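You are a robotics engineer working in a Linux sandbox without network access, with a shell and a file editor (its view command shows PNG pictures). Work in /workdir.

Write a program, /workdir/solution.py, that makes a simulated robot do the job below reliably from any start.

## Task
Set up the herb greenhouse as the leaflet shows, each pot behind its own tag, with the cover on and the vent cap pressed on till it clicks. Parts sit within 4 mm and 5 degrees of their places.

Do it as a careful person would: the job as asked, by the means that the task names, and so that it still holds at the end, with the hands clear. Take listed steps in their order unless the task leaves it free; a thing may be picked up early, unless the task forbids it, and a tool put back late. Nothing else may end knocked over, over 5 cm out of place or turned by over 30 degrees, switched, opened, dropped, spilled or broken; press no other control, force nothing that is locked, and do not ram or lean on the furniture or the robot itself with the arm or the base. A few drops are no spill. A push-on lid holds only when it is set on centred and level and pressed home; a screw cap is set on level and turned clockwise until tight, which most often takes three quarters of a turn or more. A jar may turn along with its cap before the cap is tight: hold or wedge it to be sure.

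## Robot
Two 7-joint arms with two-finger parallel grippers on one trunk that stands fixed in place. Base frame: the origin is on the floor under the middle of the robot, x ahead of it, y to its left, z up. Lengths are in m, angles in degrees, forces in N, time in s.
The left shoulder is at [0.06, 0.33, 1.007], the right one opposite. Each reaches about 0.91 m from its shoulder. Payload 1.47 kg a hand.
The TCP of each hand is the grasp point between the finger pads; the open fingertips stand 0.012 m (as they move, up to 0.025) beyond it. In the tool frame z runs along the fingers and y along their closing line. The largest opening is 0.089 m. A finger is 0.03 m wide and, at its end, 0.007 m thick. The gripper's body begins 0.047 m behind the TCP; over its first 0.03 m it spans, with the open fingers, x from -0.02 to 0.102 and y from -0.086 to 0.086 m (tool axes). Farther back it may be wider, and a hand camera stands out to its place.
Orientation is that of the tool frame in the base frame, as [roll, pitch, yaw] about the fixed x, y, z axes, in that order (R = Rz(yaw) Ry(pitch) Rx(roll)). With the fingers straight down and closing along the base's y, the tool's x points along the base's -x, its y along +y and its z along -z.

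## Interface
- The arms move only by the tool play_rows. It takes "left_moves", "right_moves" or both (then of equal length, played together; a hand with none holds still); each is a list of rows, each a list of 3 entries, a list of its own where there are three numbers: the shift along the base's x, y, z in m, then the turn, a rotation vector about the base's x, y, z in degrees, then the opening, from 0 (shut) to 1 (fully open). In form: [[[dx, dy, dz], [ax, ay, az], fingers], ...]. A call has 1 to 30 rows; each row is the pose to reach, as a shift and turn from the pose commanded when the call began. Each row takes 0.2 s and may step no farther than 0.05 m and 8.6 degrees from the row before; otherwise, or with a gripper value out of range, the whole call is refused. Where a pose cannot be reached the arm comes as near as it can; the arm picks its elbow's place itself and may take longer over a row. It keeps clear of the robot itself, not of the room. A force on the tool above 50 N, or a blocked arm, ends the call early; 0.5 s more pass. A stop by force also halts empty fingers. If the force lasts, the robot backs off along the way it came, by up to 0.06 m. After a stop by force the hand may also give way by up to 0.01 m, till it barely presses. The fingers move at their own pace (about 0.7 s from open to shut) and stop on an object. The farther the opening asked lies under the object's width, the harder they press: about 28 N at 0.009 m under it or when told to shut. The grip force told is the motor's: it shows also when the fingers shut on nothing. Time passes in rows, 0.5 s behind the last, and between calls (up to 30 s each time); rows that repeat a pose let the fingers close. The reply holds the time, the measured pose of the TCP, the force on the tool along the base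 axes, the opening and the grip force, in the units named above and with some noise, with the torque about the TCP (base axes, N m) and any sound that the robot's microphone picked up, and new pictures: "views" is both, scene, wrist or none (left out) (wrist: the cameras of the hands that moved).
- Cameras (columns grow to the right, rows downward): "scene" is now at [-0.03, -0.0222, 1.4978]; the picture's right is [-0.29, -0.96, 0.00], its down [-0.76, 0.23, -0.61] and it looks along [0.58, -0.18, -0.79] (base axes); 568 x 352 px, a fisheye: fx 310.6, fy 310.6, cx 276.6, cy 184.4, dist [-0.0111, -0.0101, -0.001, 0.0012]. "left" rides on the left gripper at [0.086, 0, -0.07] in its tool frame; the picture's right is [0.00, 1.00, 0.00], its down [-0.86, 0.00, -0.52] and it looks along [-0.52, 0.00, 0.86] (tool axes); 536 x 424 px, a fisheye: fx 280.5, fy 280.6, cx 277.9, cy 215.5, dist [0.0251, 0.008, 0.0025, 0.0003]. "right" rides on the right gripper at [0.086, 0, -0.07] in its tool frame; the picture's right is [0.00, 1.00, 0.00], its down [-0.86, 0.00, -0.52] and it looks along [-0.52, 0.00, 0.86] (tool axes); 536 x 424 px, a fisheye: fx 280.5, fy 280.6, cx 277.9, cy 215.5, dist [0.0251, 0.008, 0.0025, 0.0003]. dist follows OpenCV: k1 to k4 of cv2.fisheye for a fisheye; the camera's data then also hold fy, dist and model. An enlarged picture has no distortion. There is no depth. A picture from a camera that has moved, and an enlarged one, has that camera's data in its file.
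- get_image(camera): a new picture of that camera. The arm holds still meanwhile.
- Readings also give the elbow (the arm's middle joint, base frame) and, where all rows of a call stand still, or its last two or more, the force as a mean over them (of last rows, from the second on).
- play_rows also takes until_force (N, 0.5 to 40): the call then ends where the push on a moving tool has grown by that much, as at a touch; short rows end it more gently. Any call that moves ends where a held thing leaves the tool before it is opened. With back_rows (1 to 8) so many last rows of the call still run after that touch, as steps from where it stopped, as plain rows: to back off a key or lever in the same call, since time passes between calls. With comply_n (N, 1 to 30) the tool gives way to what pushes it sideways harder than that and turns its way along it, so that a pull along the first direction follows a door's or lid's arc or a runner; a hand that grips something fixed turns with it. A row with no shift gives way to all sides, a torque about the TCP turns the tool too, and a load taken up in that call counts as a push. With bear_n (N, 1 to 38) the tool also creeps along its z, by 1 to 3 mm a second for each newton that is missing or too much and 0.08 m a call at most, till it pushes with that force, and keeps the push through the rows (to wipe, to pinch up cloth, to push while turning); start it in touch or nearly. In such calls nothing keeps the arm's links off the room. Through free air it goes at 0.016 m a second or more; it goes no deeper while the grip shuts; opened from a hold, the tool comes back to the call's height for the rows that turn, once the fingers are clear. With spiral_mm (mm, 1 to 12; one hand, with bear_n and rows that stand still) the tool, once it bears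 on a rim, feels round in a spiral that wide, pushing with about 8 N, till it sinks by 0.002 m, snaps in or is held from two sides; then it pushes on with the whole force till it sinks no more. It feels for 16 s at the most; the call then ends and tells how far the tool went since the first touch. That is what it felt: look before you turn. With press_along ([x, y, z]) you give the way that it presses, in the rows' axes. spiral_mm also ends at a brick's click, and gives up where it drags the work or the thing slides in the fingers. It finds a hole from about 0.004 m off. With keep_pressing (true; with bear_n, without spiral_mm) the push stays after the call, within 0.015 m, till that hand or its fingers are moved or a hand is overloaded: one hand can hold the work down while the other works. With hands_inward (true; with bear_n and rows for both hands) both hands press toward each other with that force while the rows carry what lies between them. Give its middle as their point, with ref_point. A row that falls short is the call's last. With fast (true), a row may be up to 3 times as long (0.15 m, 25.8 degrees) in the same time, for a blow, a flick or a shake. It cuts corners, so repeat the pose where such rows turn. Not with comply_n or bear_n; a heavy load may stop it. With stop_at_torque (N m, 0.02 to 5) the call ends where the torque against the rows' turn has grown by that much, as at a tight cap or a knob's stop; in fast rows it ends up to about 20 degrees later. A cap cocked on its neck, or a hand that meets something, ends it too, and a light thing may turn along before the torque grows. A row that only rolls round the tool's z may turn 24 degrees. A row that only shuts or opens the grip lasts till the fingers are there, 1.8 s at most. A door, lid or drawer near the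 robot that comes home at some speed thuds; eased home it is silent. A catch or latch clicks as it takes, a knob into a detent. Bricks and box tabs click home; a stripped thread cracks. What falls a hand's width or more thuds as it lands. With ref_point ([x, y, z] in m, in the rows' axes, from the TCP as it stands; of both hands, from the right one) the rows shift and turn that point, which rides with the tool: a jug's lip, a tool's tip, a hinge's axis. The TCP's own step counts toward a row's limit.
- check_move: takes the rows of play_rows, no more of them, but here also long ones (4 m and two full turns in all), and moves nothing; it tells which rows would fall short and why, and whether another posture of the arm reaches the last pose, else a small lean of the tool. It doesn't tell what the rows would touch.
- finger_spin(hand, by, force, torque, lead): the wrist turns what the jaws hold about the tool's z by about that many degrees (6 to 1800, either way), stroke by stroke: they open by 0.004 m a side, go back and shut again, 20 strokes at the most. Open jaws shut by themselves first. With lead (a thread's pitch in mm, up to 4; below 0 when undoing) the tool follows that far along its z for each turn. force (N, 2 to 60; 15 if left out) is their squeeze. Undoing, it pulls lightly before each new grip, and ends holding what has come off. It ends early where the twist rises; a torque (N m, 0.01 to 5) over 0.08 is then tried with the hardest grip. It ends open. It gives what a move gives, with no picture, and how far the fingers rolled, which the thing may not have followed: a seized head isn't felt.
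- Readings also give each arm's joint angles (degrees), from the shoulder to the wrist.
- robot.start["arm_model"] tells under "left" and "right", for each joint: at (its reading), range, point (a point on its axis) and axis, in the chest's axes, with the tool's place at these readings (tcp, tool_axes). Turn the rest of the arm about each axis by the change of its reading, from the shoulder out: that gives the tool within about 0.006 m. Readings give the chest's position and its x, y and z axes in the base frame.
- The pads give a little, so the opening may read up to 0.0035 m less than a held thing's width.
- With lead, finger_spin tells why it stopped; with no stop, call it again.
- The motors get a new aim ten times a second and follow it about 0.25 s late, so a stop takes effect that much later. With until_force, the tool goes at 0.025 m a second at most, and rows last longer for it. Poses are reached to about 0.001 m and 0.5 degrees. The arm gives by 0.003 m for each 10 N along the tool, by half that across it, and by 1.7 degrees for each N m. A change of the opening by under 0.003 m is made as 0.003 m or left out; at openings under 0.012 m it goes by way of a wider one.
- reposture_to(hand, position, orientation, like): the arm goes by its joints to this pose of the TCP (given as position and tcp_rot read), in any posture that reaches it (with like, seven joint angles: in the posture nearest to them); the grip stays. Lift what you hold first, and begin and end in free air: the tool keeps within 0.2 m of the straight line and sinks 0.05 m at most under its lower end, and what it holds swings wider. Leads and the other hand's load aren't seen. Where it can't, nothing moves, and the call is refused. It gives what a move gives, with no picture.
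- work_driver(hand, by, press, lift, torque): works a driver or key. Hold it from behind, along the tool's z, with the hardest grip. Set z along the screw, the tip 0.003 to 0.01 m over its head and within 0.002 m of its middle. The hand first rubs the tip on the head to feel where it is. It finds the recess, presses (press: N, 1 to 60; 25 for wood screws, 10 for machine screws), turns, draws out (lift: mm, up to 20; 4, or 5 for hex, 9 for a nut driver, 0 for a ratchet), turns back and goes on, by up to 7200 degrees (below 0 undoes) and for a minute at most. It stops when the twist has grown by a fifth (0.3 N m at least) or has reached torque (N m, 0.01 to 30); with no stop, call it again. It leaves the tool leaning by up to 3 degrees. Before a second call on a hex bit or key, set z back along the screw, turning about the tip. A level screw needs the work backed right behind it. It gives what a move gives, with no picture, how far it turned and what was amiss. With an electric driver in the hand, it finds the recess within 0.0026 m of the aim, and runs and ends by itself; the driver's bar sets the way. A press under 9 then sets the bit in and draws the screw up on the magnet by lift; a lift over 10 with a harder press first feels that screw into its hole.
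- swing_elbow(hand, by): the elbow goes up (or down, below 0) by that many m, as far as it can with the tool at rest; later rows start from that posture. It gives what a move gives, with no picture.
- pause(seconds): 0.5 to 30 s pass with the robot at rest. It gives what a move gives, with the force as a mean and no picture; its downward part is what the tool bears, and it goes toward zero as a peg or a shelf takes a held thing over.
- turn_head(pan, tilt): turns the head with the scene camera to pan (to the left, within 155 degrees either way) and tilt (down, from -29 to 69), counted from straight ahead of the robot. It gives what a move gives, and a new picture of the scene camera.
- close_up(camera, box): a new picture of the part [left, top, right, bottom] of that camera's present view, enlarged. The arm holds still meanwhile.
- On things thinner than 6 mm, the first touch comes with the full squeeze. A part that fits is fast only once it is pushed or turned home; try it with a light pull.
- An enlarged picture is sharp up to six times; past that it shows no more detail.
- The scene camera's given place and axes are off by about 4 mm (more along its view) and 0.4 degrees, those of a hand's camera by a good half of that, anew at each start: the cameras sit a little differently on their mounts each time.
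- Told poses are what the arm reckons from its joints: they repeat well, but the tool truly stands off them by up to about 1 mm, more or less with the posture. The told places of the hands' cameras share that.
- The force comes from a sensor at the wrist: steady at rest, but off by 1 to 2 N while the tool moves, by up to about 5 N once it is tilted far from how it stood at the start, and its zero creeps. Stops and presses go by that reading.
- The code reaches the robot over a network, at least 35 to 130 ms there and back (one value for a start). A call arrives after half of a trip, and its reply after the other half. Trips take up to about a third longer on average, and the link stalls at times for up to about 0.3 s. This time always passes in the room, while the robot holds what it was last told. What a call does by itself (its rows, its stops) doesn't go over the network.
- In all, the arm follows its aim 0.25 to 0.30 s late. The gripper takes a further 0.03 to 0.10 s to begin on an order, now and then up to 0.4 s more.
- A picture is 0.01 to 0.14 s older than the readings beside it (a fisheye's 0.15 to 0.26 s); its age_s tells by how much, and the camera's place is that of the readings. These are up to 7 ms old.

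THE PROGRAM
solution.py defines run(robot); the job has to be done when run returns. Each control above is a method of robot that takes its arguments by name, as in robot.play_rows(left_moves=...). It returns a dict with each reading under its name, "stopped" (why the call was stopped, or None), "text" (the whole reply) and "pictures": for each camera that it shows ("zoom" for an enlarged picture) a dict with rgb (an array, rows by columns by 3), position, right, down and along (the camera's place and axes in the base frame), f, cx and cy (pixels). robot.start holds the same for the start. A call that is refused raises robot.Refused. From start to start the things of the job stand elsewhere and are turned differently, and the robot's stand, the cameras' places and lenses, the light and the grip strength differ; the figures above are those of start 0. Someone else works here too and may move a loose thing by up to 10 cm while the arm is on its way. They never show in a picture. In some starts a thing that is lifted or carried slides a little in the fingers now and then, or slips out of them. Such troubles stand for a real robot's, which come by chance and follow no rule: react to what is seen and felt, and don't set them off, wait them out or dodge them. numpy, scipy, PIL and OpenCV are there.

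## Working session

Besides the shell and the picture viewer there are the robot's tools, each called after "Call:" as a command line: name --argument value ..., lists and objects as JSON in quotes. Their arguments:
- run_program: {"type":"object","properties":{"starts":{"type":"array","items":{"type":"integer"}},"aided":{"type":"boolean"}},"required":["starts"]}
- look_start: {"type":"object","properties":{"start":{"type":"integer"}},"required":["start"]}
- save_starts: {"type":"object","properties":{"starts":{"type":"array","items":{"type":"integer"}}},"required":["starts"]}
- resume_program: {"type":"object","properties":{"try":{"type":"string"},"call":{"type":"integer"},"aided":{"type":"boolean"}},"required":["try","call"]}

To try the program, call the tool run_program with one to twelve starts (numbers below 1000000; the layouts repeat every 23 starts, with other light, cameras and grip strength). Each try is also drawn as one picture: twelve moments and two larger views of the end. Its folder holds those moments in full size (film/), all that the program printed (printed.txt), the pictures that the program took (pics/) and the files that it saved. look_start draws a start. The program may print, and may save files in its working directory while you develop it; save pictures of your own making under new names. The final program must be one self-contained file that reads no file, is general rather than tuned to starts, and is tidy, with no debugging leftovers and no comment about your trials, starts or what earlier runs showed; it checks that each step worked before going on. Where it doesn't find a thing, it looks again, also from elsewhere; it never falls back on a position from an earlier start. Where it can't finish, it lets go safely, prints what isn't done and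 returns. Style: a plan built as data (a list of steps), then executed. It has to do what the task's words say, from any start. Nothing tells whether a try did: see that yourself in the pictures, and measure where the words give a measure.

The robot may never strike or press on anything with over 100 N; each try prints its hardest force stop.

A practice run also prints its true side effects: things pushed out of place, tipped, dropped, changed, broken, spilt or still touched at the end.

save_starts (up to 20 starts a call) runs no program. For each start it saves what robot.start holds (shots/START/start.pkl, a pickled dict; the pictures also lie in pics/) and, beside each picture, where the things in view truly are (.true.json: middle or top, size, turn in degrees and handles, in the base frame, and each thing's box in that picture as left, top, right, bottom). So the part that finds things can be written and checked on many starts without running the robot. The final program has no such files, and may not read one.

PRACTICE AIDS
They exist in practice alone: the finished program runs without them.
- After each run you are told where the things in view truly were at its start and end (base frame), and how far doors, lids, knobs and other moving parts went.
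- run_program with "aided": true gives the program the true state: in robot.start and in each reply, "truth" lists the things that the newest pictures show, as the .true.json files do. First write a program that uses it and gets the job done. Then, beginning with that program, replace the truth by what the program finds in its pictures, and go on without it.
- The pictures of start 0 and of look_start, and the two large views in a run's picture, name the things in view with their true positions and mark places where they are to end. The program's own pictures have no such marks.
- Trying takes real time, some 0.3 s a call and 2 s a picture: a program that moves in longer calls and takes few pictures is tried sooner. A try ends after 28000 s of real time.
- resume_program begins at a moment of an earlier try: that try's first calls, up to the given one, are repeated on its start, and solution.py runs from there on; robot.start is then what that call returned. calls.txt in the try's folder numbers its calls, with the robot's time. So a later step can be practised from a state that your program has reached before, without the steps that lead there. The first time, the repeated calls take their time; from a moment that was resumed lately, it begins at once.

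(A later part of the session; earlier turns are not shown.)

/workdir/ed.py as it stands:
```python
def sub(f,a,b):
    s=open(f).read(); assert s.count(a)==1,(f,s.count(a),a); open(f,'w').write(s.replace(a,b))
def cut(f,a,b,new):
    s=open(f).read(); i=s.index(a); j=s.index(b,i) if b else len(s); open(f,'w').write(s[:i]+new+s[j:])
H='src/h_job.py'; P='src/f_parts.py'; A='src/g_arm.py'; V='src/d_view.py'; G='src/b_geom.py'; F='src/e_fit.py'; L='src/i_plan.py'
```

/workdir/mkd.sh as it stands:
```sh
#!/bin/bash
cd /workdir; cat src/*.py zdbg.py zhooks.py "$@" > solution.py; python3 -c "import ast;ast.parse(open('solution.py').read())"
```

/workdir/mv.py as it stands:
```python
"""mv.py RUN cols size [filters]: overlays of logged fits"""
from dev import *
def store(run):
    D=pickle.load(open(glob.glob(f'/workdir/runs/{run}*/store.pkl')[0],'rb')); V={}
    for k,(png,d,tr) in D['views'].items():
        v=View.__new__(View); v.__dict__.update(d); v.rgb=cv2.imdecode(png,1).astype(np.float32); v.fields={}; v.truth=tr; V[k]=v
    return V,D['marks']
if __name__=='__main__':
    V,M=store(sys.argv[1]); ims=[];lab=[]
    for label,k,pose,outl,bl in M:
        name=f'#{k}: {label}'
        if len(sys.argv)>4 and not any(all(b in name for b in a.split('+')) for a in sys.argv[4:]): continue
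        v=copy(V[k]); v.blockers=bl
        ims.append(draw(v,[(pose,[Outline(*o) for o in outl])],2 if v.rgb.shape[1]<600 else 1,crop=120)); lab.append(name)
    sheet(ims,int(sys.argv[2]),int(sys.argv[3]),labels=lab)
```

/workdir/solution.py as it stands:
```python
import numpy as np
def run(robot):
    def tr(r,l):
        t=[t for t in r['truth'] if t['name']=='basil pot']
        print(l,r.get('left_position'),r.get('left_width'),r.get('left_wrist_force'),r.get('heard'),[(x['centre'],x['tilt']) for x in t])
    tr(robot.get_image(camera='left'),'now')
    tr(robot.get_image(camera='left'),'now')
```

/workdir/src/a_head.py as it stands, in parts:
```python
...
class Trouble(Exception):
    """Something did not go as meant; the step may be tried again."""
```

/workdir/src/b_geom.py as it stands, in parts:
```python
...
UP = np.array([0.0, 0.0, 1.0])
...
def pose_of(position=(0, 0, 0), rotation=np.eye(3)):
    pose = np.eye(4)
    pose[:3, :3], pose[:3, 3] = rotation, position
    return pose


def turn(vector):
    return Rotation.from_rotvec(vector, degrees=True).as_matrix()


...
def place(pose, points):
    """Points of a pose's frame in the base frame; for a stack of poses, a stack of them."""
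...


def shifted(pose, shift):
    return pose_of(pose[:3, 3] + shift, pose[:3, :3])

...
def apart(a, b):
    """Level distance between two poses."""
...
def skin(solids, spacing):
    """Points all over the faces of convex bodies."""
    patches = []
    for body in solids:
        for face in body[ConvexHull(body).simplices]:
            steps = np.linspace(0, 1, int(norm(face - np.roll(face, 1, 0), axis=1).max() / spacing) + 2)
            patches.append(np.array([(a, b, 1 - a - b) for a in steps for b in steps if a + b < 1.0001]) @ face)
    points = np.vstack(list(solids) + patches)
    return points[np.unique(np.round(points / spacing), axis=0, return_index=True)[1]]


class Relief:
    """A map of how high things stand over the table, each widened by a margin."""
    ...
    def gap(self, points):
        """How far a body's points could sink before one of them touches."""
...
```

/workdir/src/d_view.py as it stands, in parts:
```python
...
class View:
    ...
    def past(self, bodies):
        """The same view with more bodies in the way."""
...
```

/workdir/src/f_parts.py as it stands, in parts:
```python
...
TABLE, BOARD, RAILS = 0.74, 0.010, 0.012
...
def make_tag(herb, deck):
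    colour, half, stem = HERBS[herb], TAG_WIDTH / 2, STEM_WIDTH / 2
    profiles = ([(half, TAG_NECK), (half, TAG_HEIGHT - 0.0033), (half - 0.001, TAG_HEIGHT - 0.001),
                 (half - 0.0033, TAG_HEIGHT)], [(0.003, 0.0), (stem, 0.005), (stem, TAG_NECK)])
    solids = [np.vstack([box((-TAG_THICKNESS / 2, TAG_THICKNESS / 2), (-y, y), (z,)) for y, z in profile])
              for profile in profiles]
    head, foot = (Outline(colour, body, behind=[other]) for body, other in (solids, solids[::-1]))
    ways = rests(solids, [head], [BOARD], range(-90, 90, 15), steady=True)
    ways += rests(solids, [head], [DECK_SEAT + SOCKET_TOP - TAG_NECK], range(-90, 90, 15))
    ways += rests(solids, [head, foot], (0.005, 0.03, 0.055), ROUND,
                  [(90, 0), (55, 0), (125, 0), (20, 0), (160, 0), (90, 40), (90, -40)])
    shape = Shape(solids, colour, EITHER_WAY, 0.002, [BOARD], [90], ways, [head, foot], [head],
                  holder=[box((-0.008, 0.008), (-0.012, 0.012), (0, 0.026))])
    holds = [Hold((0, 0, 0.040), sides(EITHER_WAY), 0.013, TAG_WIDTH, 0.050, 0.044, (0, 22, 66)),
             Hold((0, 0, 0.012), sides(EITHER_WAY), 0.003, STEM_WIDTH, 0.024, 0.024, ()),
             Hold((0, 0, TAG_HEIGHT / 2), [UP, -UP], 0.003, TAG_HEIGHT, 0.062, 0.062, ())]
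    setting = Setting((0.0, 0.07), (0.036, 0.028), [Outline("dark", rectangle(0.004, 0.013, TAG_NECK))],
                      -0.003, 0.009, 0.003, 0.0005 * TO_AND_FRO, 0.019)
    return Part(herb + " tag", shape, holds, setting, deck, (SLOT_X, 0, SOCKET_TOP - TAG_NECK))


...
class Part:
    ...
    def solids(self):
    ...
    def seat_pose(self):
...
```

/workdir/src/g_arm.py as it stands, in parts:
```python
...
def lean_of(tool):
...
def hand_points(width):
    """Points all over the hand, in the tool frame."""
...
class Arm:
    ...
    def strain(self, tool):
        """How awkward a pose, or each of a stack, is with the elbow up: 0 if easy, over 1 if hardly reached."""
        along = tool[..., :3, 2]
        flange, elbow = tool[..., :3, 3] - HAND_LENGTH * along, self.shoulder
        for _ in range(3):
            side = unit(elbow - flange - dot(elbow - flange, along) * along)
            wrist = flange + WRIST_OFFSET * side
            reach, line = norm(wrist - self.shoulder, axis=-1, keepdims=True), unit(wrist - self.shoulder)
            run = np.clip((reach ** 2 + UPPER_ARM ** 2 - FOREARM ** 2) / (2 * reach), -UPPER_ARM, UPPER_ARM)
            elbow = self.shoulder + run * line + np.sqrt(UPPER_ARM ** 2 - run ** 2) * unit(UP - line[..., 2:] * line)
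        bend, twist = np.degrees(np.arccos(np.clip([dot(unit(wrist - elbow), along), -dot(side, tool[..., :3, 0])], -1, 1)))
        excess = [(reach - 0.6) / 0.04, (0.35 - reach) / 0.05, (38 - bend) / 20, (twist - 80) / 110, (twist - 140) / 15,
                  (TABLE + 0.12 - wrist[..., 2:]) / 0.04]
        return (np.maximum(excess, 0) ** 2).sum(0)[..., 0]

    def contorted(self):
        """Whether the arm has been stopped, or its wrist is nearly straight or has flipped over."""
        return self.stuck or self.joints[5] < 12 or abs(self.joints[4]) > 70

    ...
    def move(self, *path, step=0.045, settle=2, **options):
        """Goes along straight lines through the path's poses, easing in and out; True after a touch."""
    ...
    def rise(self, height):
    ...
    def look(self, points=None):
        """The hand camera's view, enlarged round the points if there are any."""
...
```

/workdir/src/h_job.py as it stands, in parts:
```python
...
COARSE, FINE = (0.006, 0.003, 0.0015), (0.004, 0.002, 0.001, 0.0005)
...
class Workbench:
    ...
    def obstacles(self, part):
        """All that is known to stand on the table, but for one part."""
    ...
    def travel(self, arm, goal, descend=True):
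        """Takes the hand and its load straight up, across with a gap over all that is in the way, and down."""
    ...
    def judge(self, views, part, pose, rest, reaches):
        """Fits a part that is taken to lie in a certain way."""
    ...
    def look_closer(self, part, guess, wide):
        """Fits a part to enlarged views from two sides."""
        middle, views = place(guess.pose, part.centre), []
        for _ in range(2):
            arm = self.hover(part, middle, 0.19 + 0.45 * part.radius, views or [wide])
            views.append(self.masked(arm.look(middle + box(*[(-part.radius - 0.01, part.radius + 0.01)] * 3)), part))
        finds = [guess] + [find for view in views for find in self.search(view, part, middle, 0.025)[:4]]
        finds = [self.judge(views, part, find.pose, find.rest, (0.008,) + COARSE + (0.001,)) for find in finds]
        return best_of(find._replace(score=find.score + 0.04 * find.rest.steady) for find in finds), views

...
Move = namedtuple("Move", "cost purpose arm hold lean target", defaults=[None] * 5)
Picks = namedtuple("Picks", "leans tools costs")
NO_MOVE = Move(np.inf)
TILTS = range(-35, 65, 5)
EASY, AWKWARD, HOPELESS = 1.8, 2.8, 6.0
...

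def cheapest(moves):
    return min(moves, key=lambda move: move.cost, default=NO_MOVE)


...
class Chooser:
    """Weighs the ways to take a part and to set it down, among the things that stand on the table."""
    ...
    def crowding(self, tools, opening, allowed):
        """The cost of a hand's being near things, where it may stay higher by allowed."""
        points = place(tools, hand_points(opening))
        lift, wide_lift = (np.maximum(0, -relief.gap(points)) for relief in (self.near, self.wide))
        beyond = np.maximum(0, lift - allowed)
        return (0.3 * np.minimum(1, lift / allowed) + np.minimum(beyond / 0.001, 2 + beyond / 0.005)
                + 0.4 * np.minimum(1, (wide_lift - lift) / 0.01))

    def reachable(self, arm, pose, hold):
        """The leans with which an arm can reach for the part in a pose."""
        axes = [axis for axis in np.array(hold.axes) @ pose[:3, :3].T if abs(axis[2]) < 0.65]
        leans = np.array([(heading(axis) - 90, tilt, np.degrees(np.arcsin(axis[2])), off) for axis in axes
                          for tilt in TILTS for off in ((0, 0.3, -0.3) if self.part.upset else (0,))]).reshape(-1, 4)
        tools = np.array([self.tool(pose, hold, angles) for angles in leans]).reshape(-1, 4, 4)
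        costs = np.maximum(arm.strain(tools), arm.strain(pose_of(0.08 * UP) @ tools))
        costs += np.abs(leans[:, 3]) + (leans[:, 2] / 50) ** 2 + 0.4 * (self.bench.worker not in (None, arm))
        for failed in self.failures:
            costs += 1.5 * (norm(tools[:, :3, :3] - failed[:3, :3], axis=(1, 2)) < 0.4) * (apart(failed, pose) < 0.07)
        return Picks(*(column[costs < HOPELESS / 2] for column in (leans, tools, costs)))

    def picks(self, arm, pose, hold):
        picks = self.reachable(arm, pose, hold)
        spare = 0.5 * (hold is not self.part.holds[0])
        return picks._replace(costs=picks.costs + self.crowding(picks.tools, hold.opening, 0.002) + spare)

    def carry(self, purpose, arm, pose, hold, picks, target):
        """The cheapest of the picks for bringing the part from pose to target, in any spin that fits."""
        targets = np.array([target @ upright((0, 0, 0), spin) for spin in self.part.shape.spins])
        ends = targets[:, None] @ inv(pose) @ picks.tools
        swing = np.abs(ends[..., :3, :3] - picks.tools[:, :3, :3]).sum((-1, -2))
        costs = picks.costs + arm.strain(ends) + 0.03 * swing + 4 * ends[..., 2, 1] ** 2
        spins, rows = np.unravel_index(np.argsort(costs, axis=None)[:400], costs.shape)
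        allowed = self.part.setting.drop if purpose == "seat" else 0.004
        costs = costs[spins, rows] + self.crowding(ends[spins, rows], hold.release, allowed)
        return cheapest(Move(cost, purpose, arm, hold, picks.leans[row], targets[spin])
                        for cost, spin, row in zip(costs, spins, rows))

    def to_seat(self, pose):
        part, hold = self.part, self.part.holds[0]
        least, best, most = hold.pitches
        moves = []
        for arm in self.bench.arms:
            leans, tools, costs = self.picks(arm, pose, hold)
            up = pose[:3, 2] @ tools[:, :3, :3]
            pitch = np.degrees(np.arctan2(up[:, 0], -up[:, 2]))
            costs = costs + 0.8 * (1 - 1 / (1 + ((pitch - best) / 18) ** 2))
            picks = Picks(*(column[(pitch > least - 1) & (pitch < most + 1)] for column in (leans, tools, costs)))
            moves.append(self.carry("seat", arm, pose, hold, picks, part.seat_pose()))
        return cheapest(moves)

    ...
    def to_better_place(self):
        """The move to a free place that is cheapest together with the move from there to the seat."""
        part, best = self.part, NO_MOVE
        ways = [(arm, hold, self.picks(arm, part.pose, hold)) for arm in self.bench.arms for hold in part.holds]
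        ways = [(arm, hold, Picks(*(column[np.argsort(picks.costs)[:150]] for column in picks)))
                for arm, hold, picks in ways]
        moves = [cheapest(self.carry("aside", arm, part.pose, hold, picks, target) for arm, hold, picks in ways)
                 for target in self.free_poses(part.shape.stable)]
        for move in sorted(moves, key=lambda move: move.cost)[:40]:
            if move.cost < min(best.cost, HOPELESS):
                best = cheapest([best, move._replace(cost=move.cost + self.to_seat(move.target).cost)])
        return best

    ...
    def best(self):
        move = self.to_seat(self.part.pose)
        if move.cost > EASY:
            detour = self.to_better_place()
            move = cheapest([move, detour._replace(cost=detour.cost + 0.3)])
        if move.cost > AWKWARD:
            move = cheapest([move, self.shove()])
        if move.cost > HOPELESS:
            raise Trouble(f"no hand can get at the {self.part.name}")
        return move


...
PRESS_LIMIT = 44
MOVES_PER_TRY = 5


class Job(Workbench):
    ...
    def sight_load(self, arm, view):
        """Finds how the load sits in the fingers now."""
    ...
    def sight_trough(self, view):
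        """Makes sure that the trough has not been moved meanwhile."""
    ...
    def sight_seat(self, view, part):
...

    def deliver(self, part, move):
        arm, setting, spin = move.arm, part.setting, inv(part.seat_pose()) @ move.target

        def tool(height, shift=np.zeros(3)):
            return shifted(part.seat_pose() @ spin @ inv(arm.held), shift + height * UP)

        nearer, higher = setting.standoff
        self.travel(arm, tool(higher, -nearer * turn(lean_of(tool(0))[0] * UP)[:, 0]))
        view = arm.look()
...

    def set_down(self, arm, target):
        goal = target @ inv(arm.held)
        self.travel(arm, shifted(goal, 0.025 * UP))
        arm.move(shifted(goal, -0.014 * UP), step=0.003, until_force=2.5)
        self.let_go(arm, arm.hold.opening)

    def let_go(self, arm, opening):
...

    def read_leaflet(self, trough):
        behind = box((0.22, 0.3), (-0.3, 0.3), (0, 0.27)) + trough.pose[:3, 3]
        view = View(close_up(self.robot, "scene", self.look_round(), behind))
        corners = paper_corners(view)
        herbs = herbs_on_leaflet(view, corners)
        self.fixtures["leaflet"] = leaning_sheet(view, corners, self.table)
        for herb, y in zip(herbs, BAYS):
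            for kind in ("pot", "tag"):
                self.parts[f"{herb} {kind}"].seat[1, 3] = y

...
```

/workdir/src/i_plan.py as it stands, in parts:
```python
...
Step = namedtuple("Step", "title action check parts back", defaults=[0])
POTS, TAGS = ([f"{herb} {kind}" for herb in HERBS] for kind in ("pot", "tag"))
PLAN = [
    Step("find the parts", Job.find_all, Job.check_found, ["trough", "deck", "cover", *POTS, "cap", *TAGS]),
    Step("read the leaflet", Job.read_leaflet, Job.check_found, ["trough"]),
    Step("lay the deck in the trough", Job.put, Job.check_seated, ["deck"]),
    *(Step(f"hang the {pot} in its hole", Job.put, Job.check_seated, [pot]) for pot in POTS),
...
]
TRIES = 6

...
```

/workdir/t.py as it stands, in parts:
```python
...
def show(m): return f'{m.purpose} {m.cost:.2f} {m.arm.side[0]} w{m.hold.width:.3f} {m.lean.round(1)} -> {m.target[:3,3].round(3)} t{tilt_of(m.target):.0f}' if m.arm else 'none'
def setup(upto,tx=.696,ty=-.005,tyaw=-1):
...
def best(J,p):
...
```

```bash
cd /workdir && cat > t3.py <<'E'
from ed import *
sub(G,'''    points = np.vstack(list(solids) + patches)
    return points[np.unique(np.round(points / spacing), axis=0, return_index=True)[1]]''','''    points = np.vstack(list(solids) + patches)
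    kept = np.unique(np.round(points / spacing), axis=0, return_index=True)[1]
    return points[np.union1d(kept, [points.argmin(0), points.argmax(0)])]''')
sub(A,'''        excess = [(reach - 0.6) / 0.04, (0.35 - reach) / 0.05, (38 - bend) / 20, (twist - 80) / 110, (twist - 140) / 15,
                  (TABLE + 0.12 - wrist[..., 2:]) / 0.04]''','''        excess = [(reach - 0.6) / 0.04, (reach - 0.63) / 0.008, (0.35 - reach) / 0.05, (38 - bend) / 20,
                  (twist - 80) / 110, (twist - 140) / 15, (TABLE + 0.12 - wrist[..., 2:]) / 0.04]''')
sub(A,'''    def contorted(self):''','''    def effort(self, tool):
        """The strain of coming down to a pose."""
        return np.maximum(self.strain(tool), self.strain(pose_of(0.07 * UP) @ tool))

    def contorted(self):''')
sub(H,'''        costs = np.maximum(arm.strain(tools), arm.strain(pose_of(0.08 * UP) @ tools))
        costs += np.abs(leans[:, 3]) + (leans[:, 2] / 50) ** 2 + 0.4 * (self.bench.worker not in (None, arm))
        for failed in self.failures:
            costs += 1.5 * (norm(tools[:, :3, :3] - failed[:3, :3], axis=(1, 2)) < 0.4) * (apart(failed, pose) < 0.07)
        return Picks(*(column[costs < HOPELESS / 2] for column in (leans, tools, costs)))
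''','''        costs = arm.effort(tools) + np.abs(leans[:, 3]) + (leans[:, 2] / 50) ** 2
        costs += 0.4 * (self.bench.worker not in (None, arm))
        feasible = costs < HOPELESS / 2
        for failed in self.failures[-3:]:
            likeness = np.maximum(0, 1 - norm(tools[:, :3, :3] - failed[:3, :3], axis=(1, 2)) / 0.7)
            costs += 1.2 * likeness * (apart(failed, pose) < 0.07)
        return Picks(leans, tools, costs).only(feasible)
''')
sub(H,'''Picks = namedtuple("Picks", "leans tools costs")
''','')
sub(H,'''def cheapest(moves):''','''class Picks(namedtuple("Picks", "leans tools costs")):
    """Ways for the hand to meet a part."""

    def only(self, which):
        return Picks(*(column[which] for column in self))


def cheapest(moves):''')
sub(H,'''            picks = Picks(*(column[(pitch > least - 1) & (pitch < most + 1)] for column in (leans, tools, costs)))''','''            picks = Picks(leans, tools, costs).only((pitch > least - 1) & (pitch < most + 1))''')
sub(H,'''        ways = [(arm, hold, Picks(*(column[np.argsort(picks.costs)[:150]] for column in picks)))
                for arm, hold, picks in ways]''','''        ways = [(arm, hold, picks.only(np.argsort(picks.costs)[:150])) for arm, hold, picks in ways]''')
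sub(H,'picks.costs + arm.strain(ends)','picks.costs + arm.effort(ends)')
sub(H,'''        return (0.3 * np.minimum(1, lift / allowed) + np.minimum(beyond / 0.001, 2 + beyond / 0.005)
                + 0.4 * np.minimum(1, (wide_lift - lift) / 0.01))''','''        return (np.minimum(lift, allowed) / 0.012 + np.minimum(beyond / 0.001, 2 + beyond / 0.005)
                + 0.4 * np.minimum(1, (wide_lift - lift) / 0.01))''')
sub(H,'spare = 0.5 * (hold is not','spare = 1.0 * (hold is not')
sub(H,'if move.cost > AWKWARD:\n','if move.cost > AWKWARD and self.part.upset and self.part.shape.stable:\n')
sub(H,'''        finds = [self.judge(views, part, find.pose, find.rest, (0.008,) + COARSE + (0.001,)) for find in finds]
''','''        finds = [self.judge(views, part, find.pose, find.rest, reaches)
                 for find in finds for reaches in ((0.008,) + COARSE + (0.001,), (0.002, 0.001, 0.001))]
''')
sub(P,'(160, 0), (90, 40), (90, -40)])','(160, 0), (90, 40), (90, -40), (0, 90)])')
cut(H,'    def deliver(self','    def set_down(','''    def over_seat(self, arm):
        """Takes a close look at the load and its seat, and tells how high the one is over the other."""
        part = arm.load
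        view = arm.look(np.vstack([place(pose, part.skin) for pose in (part.pose, part.seat_pose())]))
        self.sight_load(arm, view)
        self.sight_seat(view, part)
        arm.aim = arm.pose
        return (part.pose - part.seat_pose())[2, 3]

    def deliver(self, part, move):
        arm, setting, spin = move.arm, part.setting, inv(part.seat_pose()) @ move.target

        def tool(height, shift=np.zeros(3)):
            return shifted(part.seat_pose() @ spin @ inv(arm.held), shift + height * UP)

        nearer, higher = setting.standoff
        self.travel(arm, tool(higher, -nearer * turn(lean_of(tool(0))[0] * UP)[:, 0]))
        view = arm.look()
        self.sight_load(arm, view)
        self.sight_trough(view if part.shape.clear else view.past(part.solids()))
        self.sight_seat(view, part)
        if apart(arm.aim, tool(0)) > 0.003:
            self.travel(arm, tool(higher), descend=False)
        relief, entered, drift = Relief(self.obstacles(part), self.table), False, np.zeros(3)
        for offset in setting.offsets:
            shift = part.seat_pose()[:3, :2] @ offset
            for height in () if entered else setting.heights:
                arm.move(tool(height, shift), step=0.015, settle=3)
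                self.over_seat(arm)
            room = relief.gap(place(tool(0), hand_points(move.hold.release)))
            lowest = np.clip(0.001 - room, setting.sink, setting.drop)
            over = min(setting.heights[-1] - 0.002, (part.pose - part.seat_pose())[2, 3])
            arm.move(tool(over, shift - drift), tool(lowest, shift - drift), step=0.0025, until_force=3)
            height, enough = (part.pose - part.seat_pose())[2, 3], max(0, lowest) + setting.slack
            drift = (drift + (arm.pose - tool(0, shift))[:3, 3] / 2) * (1, 1, 0)
            if enough < height < enough + SLIDE and not part.shape.clear:
                with suppress(Trouble):
                    height = self.over_seat(arm)
            if height < enough:
                return self.let_go(arm, move.hold.release)
            entered = height < setting.entry
            arm.rise(0.002 if entered else max(0.004, setting.heights[0] - height))
        raise Trouble(f"the {part.name} does not go down on its seat")

''')
sub(H,'MOVES_PER_TRY = 5\n','MOVES_PER_TRY = 5\nSLIDE = 0.008\n')
sub(H,'''    def read_leaflet(self''','''    def find_each(self, *parts):
        for part in parts:
            if part.rest is None:
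                self.find(part)

    def read_leaflet(self''')
sub(L,'''PLAN = [
    Step("find the parts", Job.find_all, Job.check_found, ["trough", "deck", "cover", *POTS, "cap", *TAGS]),
    Step("read the leaflet", Job.read_leaflet, Job.check_found, ["trough"]),
''','''ALL = ["trough", *POTS, "cap", *TAGS, "cover", "deck"]
PLAN = [
    Step("find the parts", Job.find_all, Job.check_found, ALL),
    Step("read the leaflet", Job.read_leaflet, Job.check_found, ["trough"]),
    Step("look closely at each part", Job.find_each, Job.check_found, ALL),
''')
sub(L,'TRIES = 6','TRIES = 9')
E
python3 t3.py && python3 - <<'E'
from t import *
for tx,ty,tyaw in ((.696,-.005,-1),(.725,.092,8),(.718,-.049,-15),(.719,.108,-8),(.731,-.015,5)):
  for name in ['deck']+POTS+TAGS[:1]+['cover','cap']:
    J,p=setup(name,tx,ty,tyaw); J.worker=None; C=Chooser(J,p); m=C.best(); h=m.hold
    tool=m.target@inv(p.pose)@C.tool(p.pose,h,m.lean)
    print(tx,ty,tyaw,name,show(m)[:50],'az',round(lean_of(tool)[0]-tyaw),'lift',round(-1000*C.near.gap(place(tool,hand_points(h.release)))))
E
```

```text
0.696 -0.005 -1 deck seat 0.25 r w0.024 [-268.   20.    0.    0.] -> [  az 0 lift -24
0.696 -0.005 -1 basil pot seat 0.60 l w0.054 [-60.  25.   0.   0.] -> [0.711 az -60 lift 4
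0.696 -0.005 -1 chives pot seat 0.32 l w0.054 [15. 25.  0.  0.] -> [ 0.71  -0 az 15 lift 4
0.696 -0.005 -1 sage pot seat 0.60 r w0.054 [60. 25.  0.  0.] -> [ 0.709 -0 az 60 lift 4
0.696 -0.005 -1 basil tag seat 0.01 l w0.036 [ 0. 20.  0.  0.] -> [0.661 0.0 az 0 lift -16
0.696 -0.005 -1 cover seat 0.10 r w0.028 [-43.  25.   0.   0.] -> [ 0.69 az 45 lift -60
0.696 -0.005 -1 cap seat 0.03 l w0.037 [-60.  20.   0.   0.] -> [ 0.69 az -45 lift -16
0.725 0.092 8 deck seat 0.30 r w0.024 [-268.   25.    0.    0.] -> [0 az 0 lift -22
0.725 0.092 8 basil pot seat 0.46 l w0.054 [-45.  25.   0.   0.] -> [0.728 az -45 lift 4
0.725 0.092 8 chives pot seat 0.33 l w0.054 [30. 25.  0.  0.] -> [0.739 0.0 az 15 lift 4
0.725 0.092 8 sage pot seat 0.74 l w0.054 [-60.  25.   0.   0.] -> [0.75  az -60 lift 4
0.725 0.092 8 basil tag seat 0.02 l w0.036 [ 0. 20.  0.  0.] -> [0.678 0.1 az 0 lift -16
0.725 0.092 8 cover seat 0.26 r w0.028 [-58.  30.   0.   0.] -> [0.725 az 30 lift -70
0.725 0.092 8 cap seat 0.01 l w0.037 [-45.  20.   0.   0.] -> [0.725 az -60 lift -16
0.718 -0.049 -15 deck seat 0.28 r w0.024 [-268.   20.    0.    0.] -> [  az 0 lift -23
0.718 -0.049 -15 basil pot seat 0.54 l w0.054 [-60.  30.   0.   0.] -> [0.752 az -45 lift 4
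0.718 -0.049 -15 chives pot seat 0.34 l w0.054 [-30.  25.   0.   0.] -> [ 0.73 az 0 lift 4
0.718 -0.049 -15 sage pot seat 0.61 r w0.054 [45. 25.  0.  0.] -> [ 0.711 -0 az 60 lift 4
0.718 -0.049 -15 basil tag seat 0.03 l w0.036 [ 0. 20.  0.  0.] -> [0.703 0.0 az 0 lift -16
0.718 -0.049 -15 cover seat 0.09 r w0.028 [-43.  25.   0.   0.] -> [ 0.71 az 45 lift -57
0.718 -0.049 -15 cap seat 0.17 l w0.037 [-60.  25.   0.   0.] -> [ 0.71 az -15 lift -16
0.719 0.108 -8 deck seat 0.72 r w0.024 [-268.   25.    0.    0.] -> [0 az 0 lift -22
0.719 0.108 -8 basil pot seat 0.45 l w0.054 [-45.  25.   0.   0.] -> [0.744 az -45 lift 4
0.719 0.108 -8 chives pot seat 0.33 l w0.054 [-60.  25.   0.   0.] -> [0.733 az -45 lift 4
0.719 0.108 -8 sage pot seat 0.61 l w0.054 [60. 25.  0.  0.] -> [0.722 0.0 az 45 lift 4
0.719 0.108 -8 basil tag seat 0.02 l w0.036 [ 0. 20.  0.  0.] -> [0.694 0.1 az 0 lift -16
0.719 0.108 -8 cover seat 0.26 r w0.028 [-43.  35.   0.   0.] -> [0.719 az 45 lift -55
0.719 0.108 -8 cap seat 0.01 l w0.037 [-45.  20.   0.   0.] -> [0.719 az -30 lift -16
0.731 -0.015 5 deck seat 0.24 r w0.024 [-268.   20.    0.    0.] -> [  az 0 lift -23
0.731 -0.015 5 basil pot seat 0.46 l w0.054 [-45.  25.   0.   0.] -> [0.738 az -45 lift 4
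0.731 -0.015 5 chives pot seat 0.32 l w0.054 [-45.  25.   0.   0.] -> [ 0.74 az -45 lift 4
0.731 -0.015 5 sage pot seat 0.61 r w0.054 [60. 25.  0.  0.] -> [ 0.752 -0 az 60 lift 4
0.731 -0.015 5 basil tag seat 0.02 l w0.036 [ 0. 20.  0.  0.] -> [0.688 0.0 az 0 lift -16
0.731 -0.015 5 cover seat 0.11 r w0.028 [-43.  25.   0.   0.] -> [ 0.73 az 45 lift -60
0.731 -0.015 5 cap seat 0.14 l w0.037 [-60.  25.   0.   0.] -> [ 0.73 az -45 lift -16
```

```bash
cd /workdir; ./mkd.sh && ls runs/025_start10
```

```text
calls.txt
film
film.png
log.txt
pics
printed.txt
solution.py
store.pkl
```

Call:
run_program --starts '[11,23,24,25,26,27]' --aided true

```text
start 11: the program ran to its end; ended at 1291 s after 720 calls; force stops 1, the hardest at 50 N; side effects: hp pot0 on the floor; picture: runs/030_start11/film.png
truly, at the start (base frame, m): herb trough middle [0.719, 0.108, 0.771], turned -98.0 degrees; pot deck middle [0.676, -0.139, 0.777], turned 1.0 degrees; basil pot middle [0.673, 0.341, 0.789], turned -89.0 degrees; basil tag middle [0.762, 0.443, 0.775], turned -89.0 degrees; chives pot middle [0.763, 0.343, 0.789], turned -39.0 degrees; chives tag middle [0.632, 0.441, 0.775], turned -89.0 degrees; sage pot middle [0.583, 0.331, 0.789], turned 7.0 degrees; sage tag middle [0.697, 0.442, 0.775], turned -89.0 degrees; clear cover middle [0.678, -0.27, 0.798], turned 1.0 degrees; vent cap middle [0.571, 0.44, 0.757], turned -89.0 degrees
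truly, at the end (base frame, m): herb trough middle [0.718, 0.107, 0.771], turned -98.0 degrees; pot deck middle [0.718, 0.107, 0.805], turned -98.0 degrees; basil pot middle [0.52, 0.617, 0.026], turned -32.0 degrees; basil tag middle [0.692, 0.189, 0.807], turned -98.0 degrees; chives pot middle [0.732, 0.104, 0.793], turned 4.0 degrees; chives tag middle [0.682, 0.112, 0.807], turned -98.0 degrees; sage pot middle [0.722, 0.027, 0.793], turned -93.0 degrees; sage tag middle [0.672, 0.034, 0.807], turned -98.0 degrees; clear cover middle [0.678, -0.27, 0.798], turned 1.0 degrees; vent cap middle [0.571, 0.44, 0.757], turned -89.0 degrees; left herb greenhouse board middle [0.687, 0.387, 0.758], turned -89.0 degrees
hang the basil pot in its hole: the basil pot does not sit in its place
hang the basil pot in its hole: the basil pot does not sit in its place
hang the basil pot in its hole: the basil pot does not sit in its place
hang the basil pot in its hole: the basil pot does not sit in its place
hang the chives pot in its hole: the chives pot does not sit in its place
hang the sage pot in its hole: the sage pot is no longer where it was
look over the pots and tags: the left arm fell short of its aim (stopped in row 2 (left hand): the force on the tool passed its limit at 50 N (the readings are from after the stop); the commanded pose is now the measured one)
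look over the pots and tags: the basil pot is nowhere to be seen
look over the pots and tags: the basil pot is nowhere to be seen
look over the pots and tags: the basil pot is nowhere to be seen
look over the pots and tags: the right arm fell short of its aim (out of reach)
look over the pots and tags: the basil pot is nowhere to be seen
look over the pots and tags: the basil pot is nowhere to be seen
look over the pots and tags: the basil pot is nowhere to be seen
look over the pots and tags: the right arm fell short of its aim (out of reach)
Not done: look over the pots and tags; put the cover on; set the cap on the vent; press the cap till it clicks
calls 720 time 1291.0

start 23: the program ran to its end; ended at 436 s after 242 calls; force stops 0; side effects: none; picture: runs/030_start23/film.png
truly, at the start (base frame, m): herb trough middle [0.725, 0.005, 0.771], turned -96.0 degrees; pot deck middle [0.669, -0.237, 0.777], turned 2.0 degrees; basil pot middle [0.675, 0.24, 0.789], turned -90.0 degrees; basil tag middle [0.766, 0.34, 0.775], turned -90.0 degrees; chives pot middle [0.765, 0.24, 0.789], turned -40.0 degrees; chives tag middle [0.636, 0.34, 0.775], turned -90.0 degrees; sage pot middle [0.565, 0.239, 0.789], turned -156.0 degrees; sage tag middle [0.701, 0.34, 0.775], turned -90.0 degrees; clear cover middle [0.675, -0.368, 0.798], turned 2.0 degrees; vent cap middle [0.575, 0.34, 0.757], turned -90.0 degrees; right herb greenhouse board middle [0.672, -0.302, 0.751], turned -88.0 degrees
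truly, at the end (base frame, m): herb trough middle [0.725, 0.005, 0.771], turned -96.0 degrees; pot deck middle [0.726, 0.005, 0.805], turned -96.0 degrees; basil pot middle [0.749, 0.081, 0.793], turned -80.0 degrees; basil tag middle [0.698, 0.086, 0.807], turned -96.0 degrees; chives pot middle [0.74, 0.004, 0.793], turned -45.0 degrees; chives tag middle [0.69, 0.008, 0.807], turned -96.0 degrees; sage pot middle [0.732, -0.075, 0.793], turned 114.0 degrees; sage tag middle [0.682, -0.069, 0.807], turned -96.0 degrees; clear cover middle [0.726, 0.006, 0.842], turned 84.0 degrees; vent cap middle [0.726, 0.006, 0.889], turned -82.0 degrees; right herb greenhouse board middle [0.672, -0.302, 0.751], turned -88.0 degrees
hang the sage pot in its hole: the sage pot slipped out of the fingers
The greenhouse is set up.
calls 242 time 436.1

start 24: the program ran to its end; ended at 381 s after 218 calls; force stops 0; side effects: none; picture: runs/030_start24/film.png
truly, at the start (base frame, m): herb trough middle [0.714, 0.098, 0.771], turned -86.0 degrees; pot deck middle [0.705, -0.159, 0.777], turned 0.0 degrees; basil pot middle [0.665, 0.344, 0.789], turned -92.0 degrees; basil tag middle [0.76, 0.44, 0.775], turned -92.0 degrees; chives pot middle [0.755, 0.34, 0.789], turned -42.0 degrees; chives tag middle [0.63, 0.445, 0.775], turned -92.0 degrees; sage pot middle [0.576, 0.347, 0.789], turned 8.0 degrees; sage tag middle [0.695, 0.443, 0.775], turned -92.0 degrees; clear cover middle [0.706, -0.29, 0.798], turned 0.0 degrees; vent cap middle [0.569, 0.447, 0.757], turned -92.0 degrees
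truly, at the end (base frame, m): herb trough middle [0.714, 0.098, 0.771], turned -86.0 degrees; pot deck middle [0.714, 0.098, 0.805], turned -86.0 degrees; basil pot middle [0.723, 0.178, 0.793], turned -85.0 degrees; basil tag middle [0.673, 0.173, 0.807], turned -86.0 degrees; chives pot middle [0.728, 0.1, 0.793], turned -40.0 degrees; chives tag middle [0.679, 0.095, 0.807], turned -86.0 degrees; sage pot middle [0.734, 0.021, 0.793], turned 14.0 degrees; sage tag middle [0.684, 0.018, 0.807], turned -86.0 degrees; clear cover middle [0.714, 0.099, 0.843], turned 94.0 degrees; vent cap middle [0.714, 0.099, 0.889], turned -85.0 degrees; left herb greenhouse board middle [0.682, 0.388, 0.758], turned -92.0 degrees
The greenhouse is set up.
calls 218 time 380.6

start 25: the program ran to its end; ended at 470 s after 278 calls; force stops 0; side effects: none; picture: runs/030_start25/film.png
truly, at the start (base frame, m): herb trough middle [0.693, 0.056, 0.771], turned -100.0 degrees; pot deck middle [0.706, -0.203, 0.777], turned -2.0 degrees; basil pot middle [0.675, 0.29, 0.789], turned -90.0 degrees; basil tag middle [0.765, 0.39, 0.775], turned -90.0 degrees; chives pot middle [0.76, 0.275, 0.789], turned -4.0 degrees; chives tag middle [0.635, 0.39, 0.775], turned -90.0 degrees; sage pot middle [0.585, 0.29, 0.789], turned 10.0 degrees; sage tag middle [0.7, 0.39, 0.775], turned -90.0 degrees; clear cover middle [0.702, -0.334, 0.798], turned -2.0 degrees; vent cap middle [0.575, 0.39, 0.757], turned -90.0 degrees
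truly, at the end (base frame, m): herb trough middle [0.693, 0.056, 0.771], turned -100.0 degrees; pot deck middle [0.693, 0.056, 0.805], turned -100.0 degrees; basil pot middle [0.72, 0.13, 0.793], turned -78.0 degrees; basil tag middle [0.671, 0.139, 0.807], turned -101.0 degrees; chives pot middle [0.706, 0.053, 0.793], turned 3.0 degrees; chives tag middle [0.657, 0.061, 0.807], turned -99.0 degrees; sage pot middle [0.693, -0.024, 0.793], turned 0.0 degrees; sage tag middle [0.644, -0.015, 0.807], turned -99.0 degrees; clear cover middle [0.693, 0.056, 0.843], turned 80.0 degrees; vent cap middle [0.693, 0.056, 0.889], turned -84.0 degrees; left herb greenhouse board middle [0.69, 0.335, 0.758], turned -90.0 degrees
hang the basil pot in its hole: the basil pot does not sit in its place
The greenhouse is set up.
calls 278 time 469.7

start 26: the program ran to its end; ended at 393 s after 221 calls; force stops 0; side effects: none; picture: runs/030_start26/film.png
truly, at the start (base frame, m): herb trough middle [0.696, -0.007, 0.771], turned -101.0 degrees; pot deck middle [0.676, -0.257, 0.777], turned 4.0 degrees; basil pot middle [0.677, 0.241, 0.789], turned -92.0 degrees; basil tag middle [0.771, 0.338, 0.775], turned -92.0 degrees; chives pot middle [0.767, 0.238, 0.789], turned -42.0 degrees; chives tag middle [0.641, 0.342, 0.775], turned -92.0 degrees; sage pot middle [0.587, 0.244, 0.789], turned 8.0 degrees; sage tag middle [0.706, 0.34, 0.775], turned -92.0 degrees; clear cover middle [0.684, -0.388, 0.798], turned 4.0 degrees; vent cap middle [0.58, 0.344, 0.757], turned -92.0 degrees
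truly, at the end (base frame, m): herb trough middle [0.696, -0.007, 0.771], turned -101.0 degrees; pot deck middle [0.696, -0.007, 0.805], turned -101.0 degrees; basil pot middle [0.725, 0.067, 0.793], turned -91.0 degrees; basil tag middle [0.676, 0.076, 0.807], turned -101.0 degrees; chives pot middle [0.711, -0.009, 0.793], turned -37.0 degrees; chives tag middle [0.661, 0.0, 0.807], turned -101.0 degrees; sage pot middle [0.696, -0.086, 0.793], turned -2.0 degrees; sage tag middle [0.647, -0.077, 0.807], turned -101.0 degrees; clear cover middle [0.696, -0.006, 0.842], turned 79.0 degrees; vent cap middle [0.696, -0.006, 0.889], turned -87.0 degrees; right herb greenhouse board middle [0.68, -0.322, 0.751], turned -86.0 degrees
The greenhouse is set up.
calls 221 time 392.8

start 27: the program ran to its end; ended at 386 s after 216 calls; force stops 0; side effects: none; picture: runs/030_start27/film.png
truly, at the start (base frame, m): herb trough middle [0.704, -0.011, 0.771], turned -91.0 degrees; pot deck middle [0.701, -0.259, 0.777], turned -7.0 degrees; basil pot middle [0.682, 0.243, 0.789], turned -85.0 degrees; basil tag middle [0.764, 0.35, 0.775], turned -85.0 degrees; chives pot middle [0.771, 0.25, 0.789], turned -35.0 degrees; chives tag middle [0.634, 0.339, 0.775], turned -85.0 degrees; sage pot middle [0.577, 0.226, 0.789], turned 135.0 degrees; sage tag middle [0.699, 0.345, 0.775], turned -85.0 degrees; clear cover middle [0.685, -0.389, 0.798], turned -7.0 degrees; vent cap middle [0.574, 0.335, 0.757], turned -85.0 degrees
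truly, at the end (base frame, m): herb trough middle [0.704, -0.011, 0.771], turned -91.0 degrees; pot deck middle [0.705, -0.012, 0.805], turned -91.0 degrees; basil pot middle [0.72, 0.066, 0.793], turned -88.0 degrees; basil tag middle [0.671, 0.066, 0.807], turned -91.0 degrees; chives pot middle [0.719, -0.012, 0.793], turned -35.0 degrees; chives tag middle [0.67, -0.012, 0.807], turned -91.0 degrees; sage pot middle [0.718, -0.09, 0.793], turned 134.0 degrees; sage tag middle [0.668, -0.09, 0.807], turned -91.0 degrees; clear cover middle [0.704, -0.012, 0.843], turned 89.0 degrees; vent cap middle [0.704, -0.012, 0.889], turned -80.0 degrees; right herb greenhouse board middle [0.693, -0.324, 0.751], turned -97.0 degrees
The greenhouse is set up.
calls 216 time 386.1
```

```bash
cd /workdir && sed -n '/=== PUT basil pot/,$p' runs/030_start11/log.txt | grep -E '===|TAKE|let go|seated|TROUBLE in put|closer|limit' | head -70 | cut -c1-165; echo; sed -n '/=== PUT basil pot/,/PUT chives/p' runs/030_start25/log.txt | grep -E 'TAKE|let go|seated|closer' | cut -c1-165
```

```text
[ 52  95.8] === PUT basil pot
[ 56 106.3]  TAKE basil pot seat 0.56 l [-45.  30.   0.   0.] -> [744.1 185.  750.1] y-7.9 t0.0
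[ 67 128.4]  let go basil pot over seat [ 0.1 -0.1  7.6]
[ 72 134.3]  TROUBLE in check_seated the basil pot does not sit in its place
[ 72 134.3] seated basil pot sup 1.00 seen 1.00 moved [-0.1  0.1  3.7 -0.1  0.1  0.1] | err [-0.8  0.8 -0.2] yaw 0.0 true tilt 0
[ 72 134.3] seated basil pot sup 0.52 seen 1.00 moved [ 1.9  1.7  0.5  2.5 -2.2 -1. ] | err [-0.3  0.6 -3.4] yaw 0.0 true tilt 0
[ 72 134.3] === RECOVER
[ 73 136.0] === PUT basil pot
[ 81 146.3]  closer basil pot 1.00 rest 0 [744.4 184.1 753.9] y0.0 t0.0 | err [-0.6  0.1 -0.1] yaw 0.0 true tilt 0
[ 81 146.3]  TAKE basil pot seat 0.37 l [-60.  30.   0.   0.] -> [744.2 183.8 750.1] y-7.8 t0.0
[ 92 170.0]  let go basil pot over seat [ 0.1 -0.2  4.3]
[ 97 175.9]  TROUBLE in check_seated the basil pot does not sit in its place
[ 97 175.9] seated basil pot sup 1.00 seen 1.00 moved [ 0.1 -0.5  3.6 -0.1 -0.  -0.2] | err [-0.1  0.9 -0.3] yaw 0.0 true tilt 0
[ 97 175.9] seated basil pot sup 0.51 seen 1.00 moved [ 1.7  0.7  0.4  2.3 -2.2  0.3] | err [-0.1  0.5 -3.6] yaw 0.0 true tilt 0
[ 97 175.9] === RECOVER
[ 98 177.6] === PUT basil pot
[106 187.9]  closer basil pot 1.00 rest 1 [744.6 183.1 754.4] y-0.6 t0.7 | err [0.1 0.2 0.4] yaw 0.0 true tilt 0
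[106 187.9]  TAKE basil pot seat 0.39 l [-60.6  25.    0.4   0. ] -> [743.7 183.7 750.1] y7.2 t0.0
[117 211.4]  let go basil pot over seat [-0.8  0.4  4.3]
[122 217.3]  TROUBLE in check_seated the basil pot does not sit in its place
[122 217.3] seated basil pot sup 1.00 seen 1.00 moved [-0.6 -0.2  4.  -0.3 -0.1 -0. ] | err [-1.   0.8  0.2] yaw 0.0 true tilt 0
[122 217.3] seated basil pot sup 0.51 seen 1.00 moved [ 1.1  1.4  0.9  2.4 -2.3 -1.4] | err [-0.8  0.6 -3. ] yaw 0.0 true tilt 0
[122 217.3] === RECOVER
[123 219.0] === PUT basil pot
[131 229.2]  closer basil pot 1.01 rest 0 [743.  183.5 753.8] y0.0 t0.0 | err [-1.   0.5 -0.2] yaw 0.0 true tilt 0
[131 229.2]  TAKE basil pot seat 0.37 l [-60.  30.   0.   0.] -> [743.9 183.9 750.1] y7.2 t0.0
[142 252.9]  let go basil pot over seat [ 0.4 -0.4  4. ]
[147 258.8]  TROUBLE in check_seated the basil pot does not sit in its place
[147 258.8] seated basil pot sup 1.00 seen 1.00 moved [ 0.1 -0.1  3.7 -0.   0.1 -0.1] | err [-0.2  0.6 -0.2] yaw 0.0 true tilt 0
[147 258.8] seated basil pot sup 0.52 seen 1.00 moved [ 1.9  0.7  0.6  2.4 -2.2 -0.9] | err [-0.1 -0.3 -3.4] yaw 0.0 true tilt 0
[147 258.8] === RECOVER
[148 260.5] === PUT basil pot
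[156 270.8]  closer basil pot 0.94 rest 0 [742.8 182.7 754.4] y0.0 t0.0 | err [-0.2 -0.3  0.4] yaw 0.0 true tilt 0
[156 270.8]  TAKE basil pot seat 0.41 l [-60.  30.   0.   0.] -> [743.9 183.8 750.1] y7.1 t0.0
[167 294.3]  let go basil pot over seat [ 0.  -0.2  4.2]
[170 297.3] seated basil pot sup 1.00 seen 1.00 moved [-0.6 -0.1  3.4 -0.   0.1  0.2] | err [-0.9  0.8 -0.5] yaw 0.0 true tilt 0
[170 297.3] === PUT chives pot
[172 300.8]  TAKE chives pot seat 0.33 l [-60.  25.   0.   0.] -> [731.9 106.6 750.1] y7.1 t0.0
[183 324.0]  let go chives pot over seat [-0.2 -0.   7.1]
[188 329.7]  TROUBLE in check_seated the chives pot does not sit in its place
[188 329.7] seated chives pot sup 0.92 seen 1.00 moved [-0.4  0.4  3.9  0.   0.3 -0.5] | err [-0.1  0.8 -0. ] yaw 0.0 true tilt 0
[188 329.7] seated chives pot sup 0.85 seen 0.99 moved [-0.1 -0.8  3.9 -0.2  0.   0.1] | err [-0.  -0.2 -0. ] yaw 0.0 true tilt 0
[188 329.7] === RECOVER
[189 331.4] === PUT chives pot
[197 341.3]  closer chives pot 0.95 rest 1 [732.  105.7 754.3] y0.2 t0.4 | err [-0.2 -0.1  0.3] yaw 0.0 true tilt 0
[197 341.3]  TAKE chives pot seat 0.17 l [15.2 25.  -0.4  0. ] -> [733.3 106.6 750.1] y7.2 t0.0
[208 364.3]  let go chives pot over seat [0.3 0.  4.2]
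[213 370.2] seated chives pot sup 0.92 seen 1.00 moved [ 0.3 -0.8  3.6 -0.2 -0.   0.5] | err [-0.5 -0.5 -0.3] yaw 0.0 true tilt 0
[213 370.2] seated chives pot sup 0.86 seen 1.00 moved [-0.1 -0.3  3.3 -0.2  0.1 -0.1] | err [-0.8 -0.  -0.5] yaw 0.0 true tilt 0
[213 370.2] === PUT sage pot
[215 373.7]  TAKE sage pot seat 0.60 l [45. 25.  0.  0.] -> [721.5  28.8 750.1] y-7.8 t0.0
[217 377.0]  TROUBLE in put the sage pot is no longer where it was
[217 377.0] === RECOVER
[218 378.7] === PUT sage pot
[220 381.8]  TAKE sage pot seat 0.56 l [45. 25.  0.  0.] -> [721.5  28.8 750.1] y-7.8 t0.0
[231 404.9]  let go sage pot over seat [-0.1  0.1  7.9]
[236 411.4] seated sage pot sup 0.98 seen 1.00 moved [ 0.5 -0.1  3.9 -0.1 -0.5  0.1] | err [ 0.6 -0.5 -0. ] yaw 0.0 true tilt 0
[236 411.4] seated sage pot sup 0.85 seen 0.98 moved [-0.9  0.2  3.5 -0.3  0.1 -0.9] | err [-0.4  0.  -0.4] yaw 0.0 true tilt 0
[236 411.4] === PUT basil tag
[238 415.7]  TAKE basil tag seat 0.02 l [ 1.5 20.   0.   0. ] -> [693.  190.  780.6] y-7.8 t0.0
[250 435.9]  let go basil tag over seat [0.4 0.6 0.8]
[253 438.9] seated basil tag sup 0.99 seen 0.87 moved [ 0.6  0.3 -0.1  0.   0.  -0.2] | err [-0.8 -0.5 -1.5] yaw -0.0 true tilt 0
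[253 438.9] === PUT chives tag
[255 442.0]  TAKE chives tag seat 0.14 l [ 0.9 15.   0.   0. ] -> [682.  112.9 780.6] y-7.8 t0.0
[267 462.7]  let go chives tag over seat [ 0.6 -0.8  0.8]
[270 465.7] seated chives tag sup 0.74 seen 0.88 moved [ 0.5 -0.8  0.4  0.   0.  -0.1] | err [-0.6 -0.1 -1. ] yaw 0.0 true tilt 0
[270 465.7] === PUT sage tag
[272 469.2]  TAKE sage tag seat 0.07 l [-0.1 20.   0.   0. ] -> [671.2  35.5 780.6] y-7.8 t0.0
[284 490.1]  let go sage tag over seat [1.  0.5 1.2]
[287 493.1] seated sage tag sup 0.98 seen 0.87 moved [ 1.   0.1  0.7  0.   0.  -0.1] | err [-1.  -0.2 -0.7] yaw 0.1 true tilt 0

[ 58 106.4]  TAKE basil pot seat 0.56 l [-60.  30.   0.   0.] -> [720.  130.9 750.3] y5.4 t0.0
[ 69 128.7]  let go basil pot over seat [-0.   0.3  6.6]
[ 74 134.6]  TROUBLE in check_seated the basil pot does not sit in its place
[ 74 134.6] seated basil pot sup 1.00 seen 1.00 moved [-0.3  0.2  3.7 -0.2 -0.1 -0.3] | err [-0.6  1.3 -0. ] yaw 0.0 true tilt 0
[ 74 134.6] seated basil pot sup 0.52 seen 1.00 moved [ 0.8  1.4 -0.1  2.3 -2.4  0.7] | err [-1.1  0.8 -3.9] yaw 0.0 true tilt 0
[ 83 146.7]  closer basil pot 0.98 rest 1 [719.5 130.8 754.1] y0.6 t1.2 | err [-0.8  0.6  0.1] yaw 0.0 true tilt 0
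[ 83 146.7]  TAKE basil pot seat 0.31 l [-59.4  25.   -0.3   0. ] -> [719.5 131.2 750.3] y5.6 t0.0
[ 94 170.5]  let go basil pot over seat [-0.4  0.5  4. ]
[ 97 173.5] seated basil pot sup 1.00 seen 1.00 moved [-0.3 -0.   3.4 -0.5 -0.3  0.2] | err [-0.3  1.2 -0.3] yaw 0.0 true tilt 0
[191 326.4]   closer basil pot 0.95 rest 1 [718.8 130.8 754.4] y1.9 t1.2 | err [-1.3  0.5  0.4] yaw 0.0 true tilt 0
[191 326.4]   TAKE basil pot seat 0.58 l [-43.2  25.   -0.6   0.3] -> [719.3 131.3 750.3] y-9.4 t0.0
[202 349.5]   let go basil pot over seat [0.3 0.3 3.6]
[205 352.4]  seated basil pot sup 0.99 seen 1.00 moved [ 0.2 -0.1  3.3 -0.1 -0.1  0.2] | err [-0.5  1.4 -0.4] yaw 0.0 true tilt 0
[206 352.4]  seated chives pot sup 0.94 seen 1.00 moved [-1.2 -0.1  3.4  0.   0.1 -0.1] | err [-0.6  1.3 -0.3] yaw 0.0 true tilt 0
[209 355.2]   TROUBLE in check_seated the sage pot does not sit in its place
[209 355.2]  seated sage pot sup 0.99 seen 1.00 moved [-1.2 -0.3  3.5 -0.1 -0.1  0.5] | err [-0.5  1.3 -0.2] yaw 0.0 true tilt 0
[209 355.2]  seated sage pot sup 0.51 seen 1.00 moved [-0.2  1.6 -1.6  4.1 -2.2  0.3] | err [-0.9  0.2 -5.4] yaw 0.0 true tilt 0
[217 365.4]   closer sage pot 0.97 rest 0 [692.5 -22.5 753.3] y0.0 t0.0 | err [-0.5  1.5 -0.7] yaw 0.0 true tilt 0
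[218 365.4]  seated sage pot sup 0.86 seen 1.00 moved [-1.8 -0.2  3.  -0.2  0.2 -0.6] | err [-0.7  1.5 -0.7] yaw 0.0 true tilt 0
[221 369.9]  seated basil tag sup 0.86 seen 0.14 moved [-0.4  0.8  1.   0.   0.  -1.1] | err [-1.4  1.5 -0.2] yaw 0.5 true tilt 0
[221 369.9]  seated basil tag sup 0.78 seen 0.87 moved [-0.2  0.2 -0.1  0.   0.  -2. ] | err [-1.1  0.9 -1.3] yaw -0.4 true tilt 0
[222 369.9]  seated chives tag sup 0.64 seen 0.84 moved [-1.1 -1.3 -0.1  0.   0.   0.3] | err [-0.8  0.4 -1.3] yaw -0.1 true tilt 0
[223 369.9]  seated sage tag sup 0.92 seen 0.82 moved [-1.6 -2.  -0.9  0.   0.  -0.3] | err [-1.1 -1.2 -2.1] yaw -0.8 true tilt 0
[229 383.8]  TAKE cover seat 0.10 r [-47.  25.   0.   0.] -> [692.5  55.5 792.3] y170.4 t0.0
[240 407.1]  let go cover over seat [0.5 0.2 0.7]
[243 410.3] seated cover sup 1.00 seen 1.00 moved [ 0.4 -0.   1.4  0.   0.  -0.2] | err [-0.1 -0.5 -0.8] yaw 0.2 true tilt 0
[247 419.3]  TAKE cap seat 0.02 l [-60.  20.   0.   0.] -> [692.9  55.5 882.3] y5.4 t0.0
[258 440.4]  let go cap over seat [ 0.1 -0.6  1.8]
[261 443.4] seated cap sup 1.00 seen 1.00 moved [-0.1 -0.8  1.5  0.   0.   0. ] | err [-1.1  0.4 -0.2] yaw 0.0 true tilt 0
[276 464.2] seated cap sup 0.99 seen 1.00 moved [-0.8 -0.5  1.1  0.   0.   0. ] | err [-0.8  0.7  1.4] yaw 0.0 true tilt 0
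```

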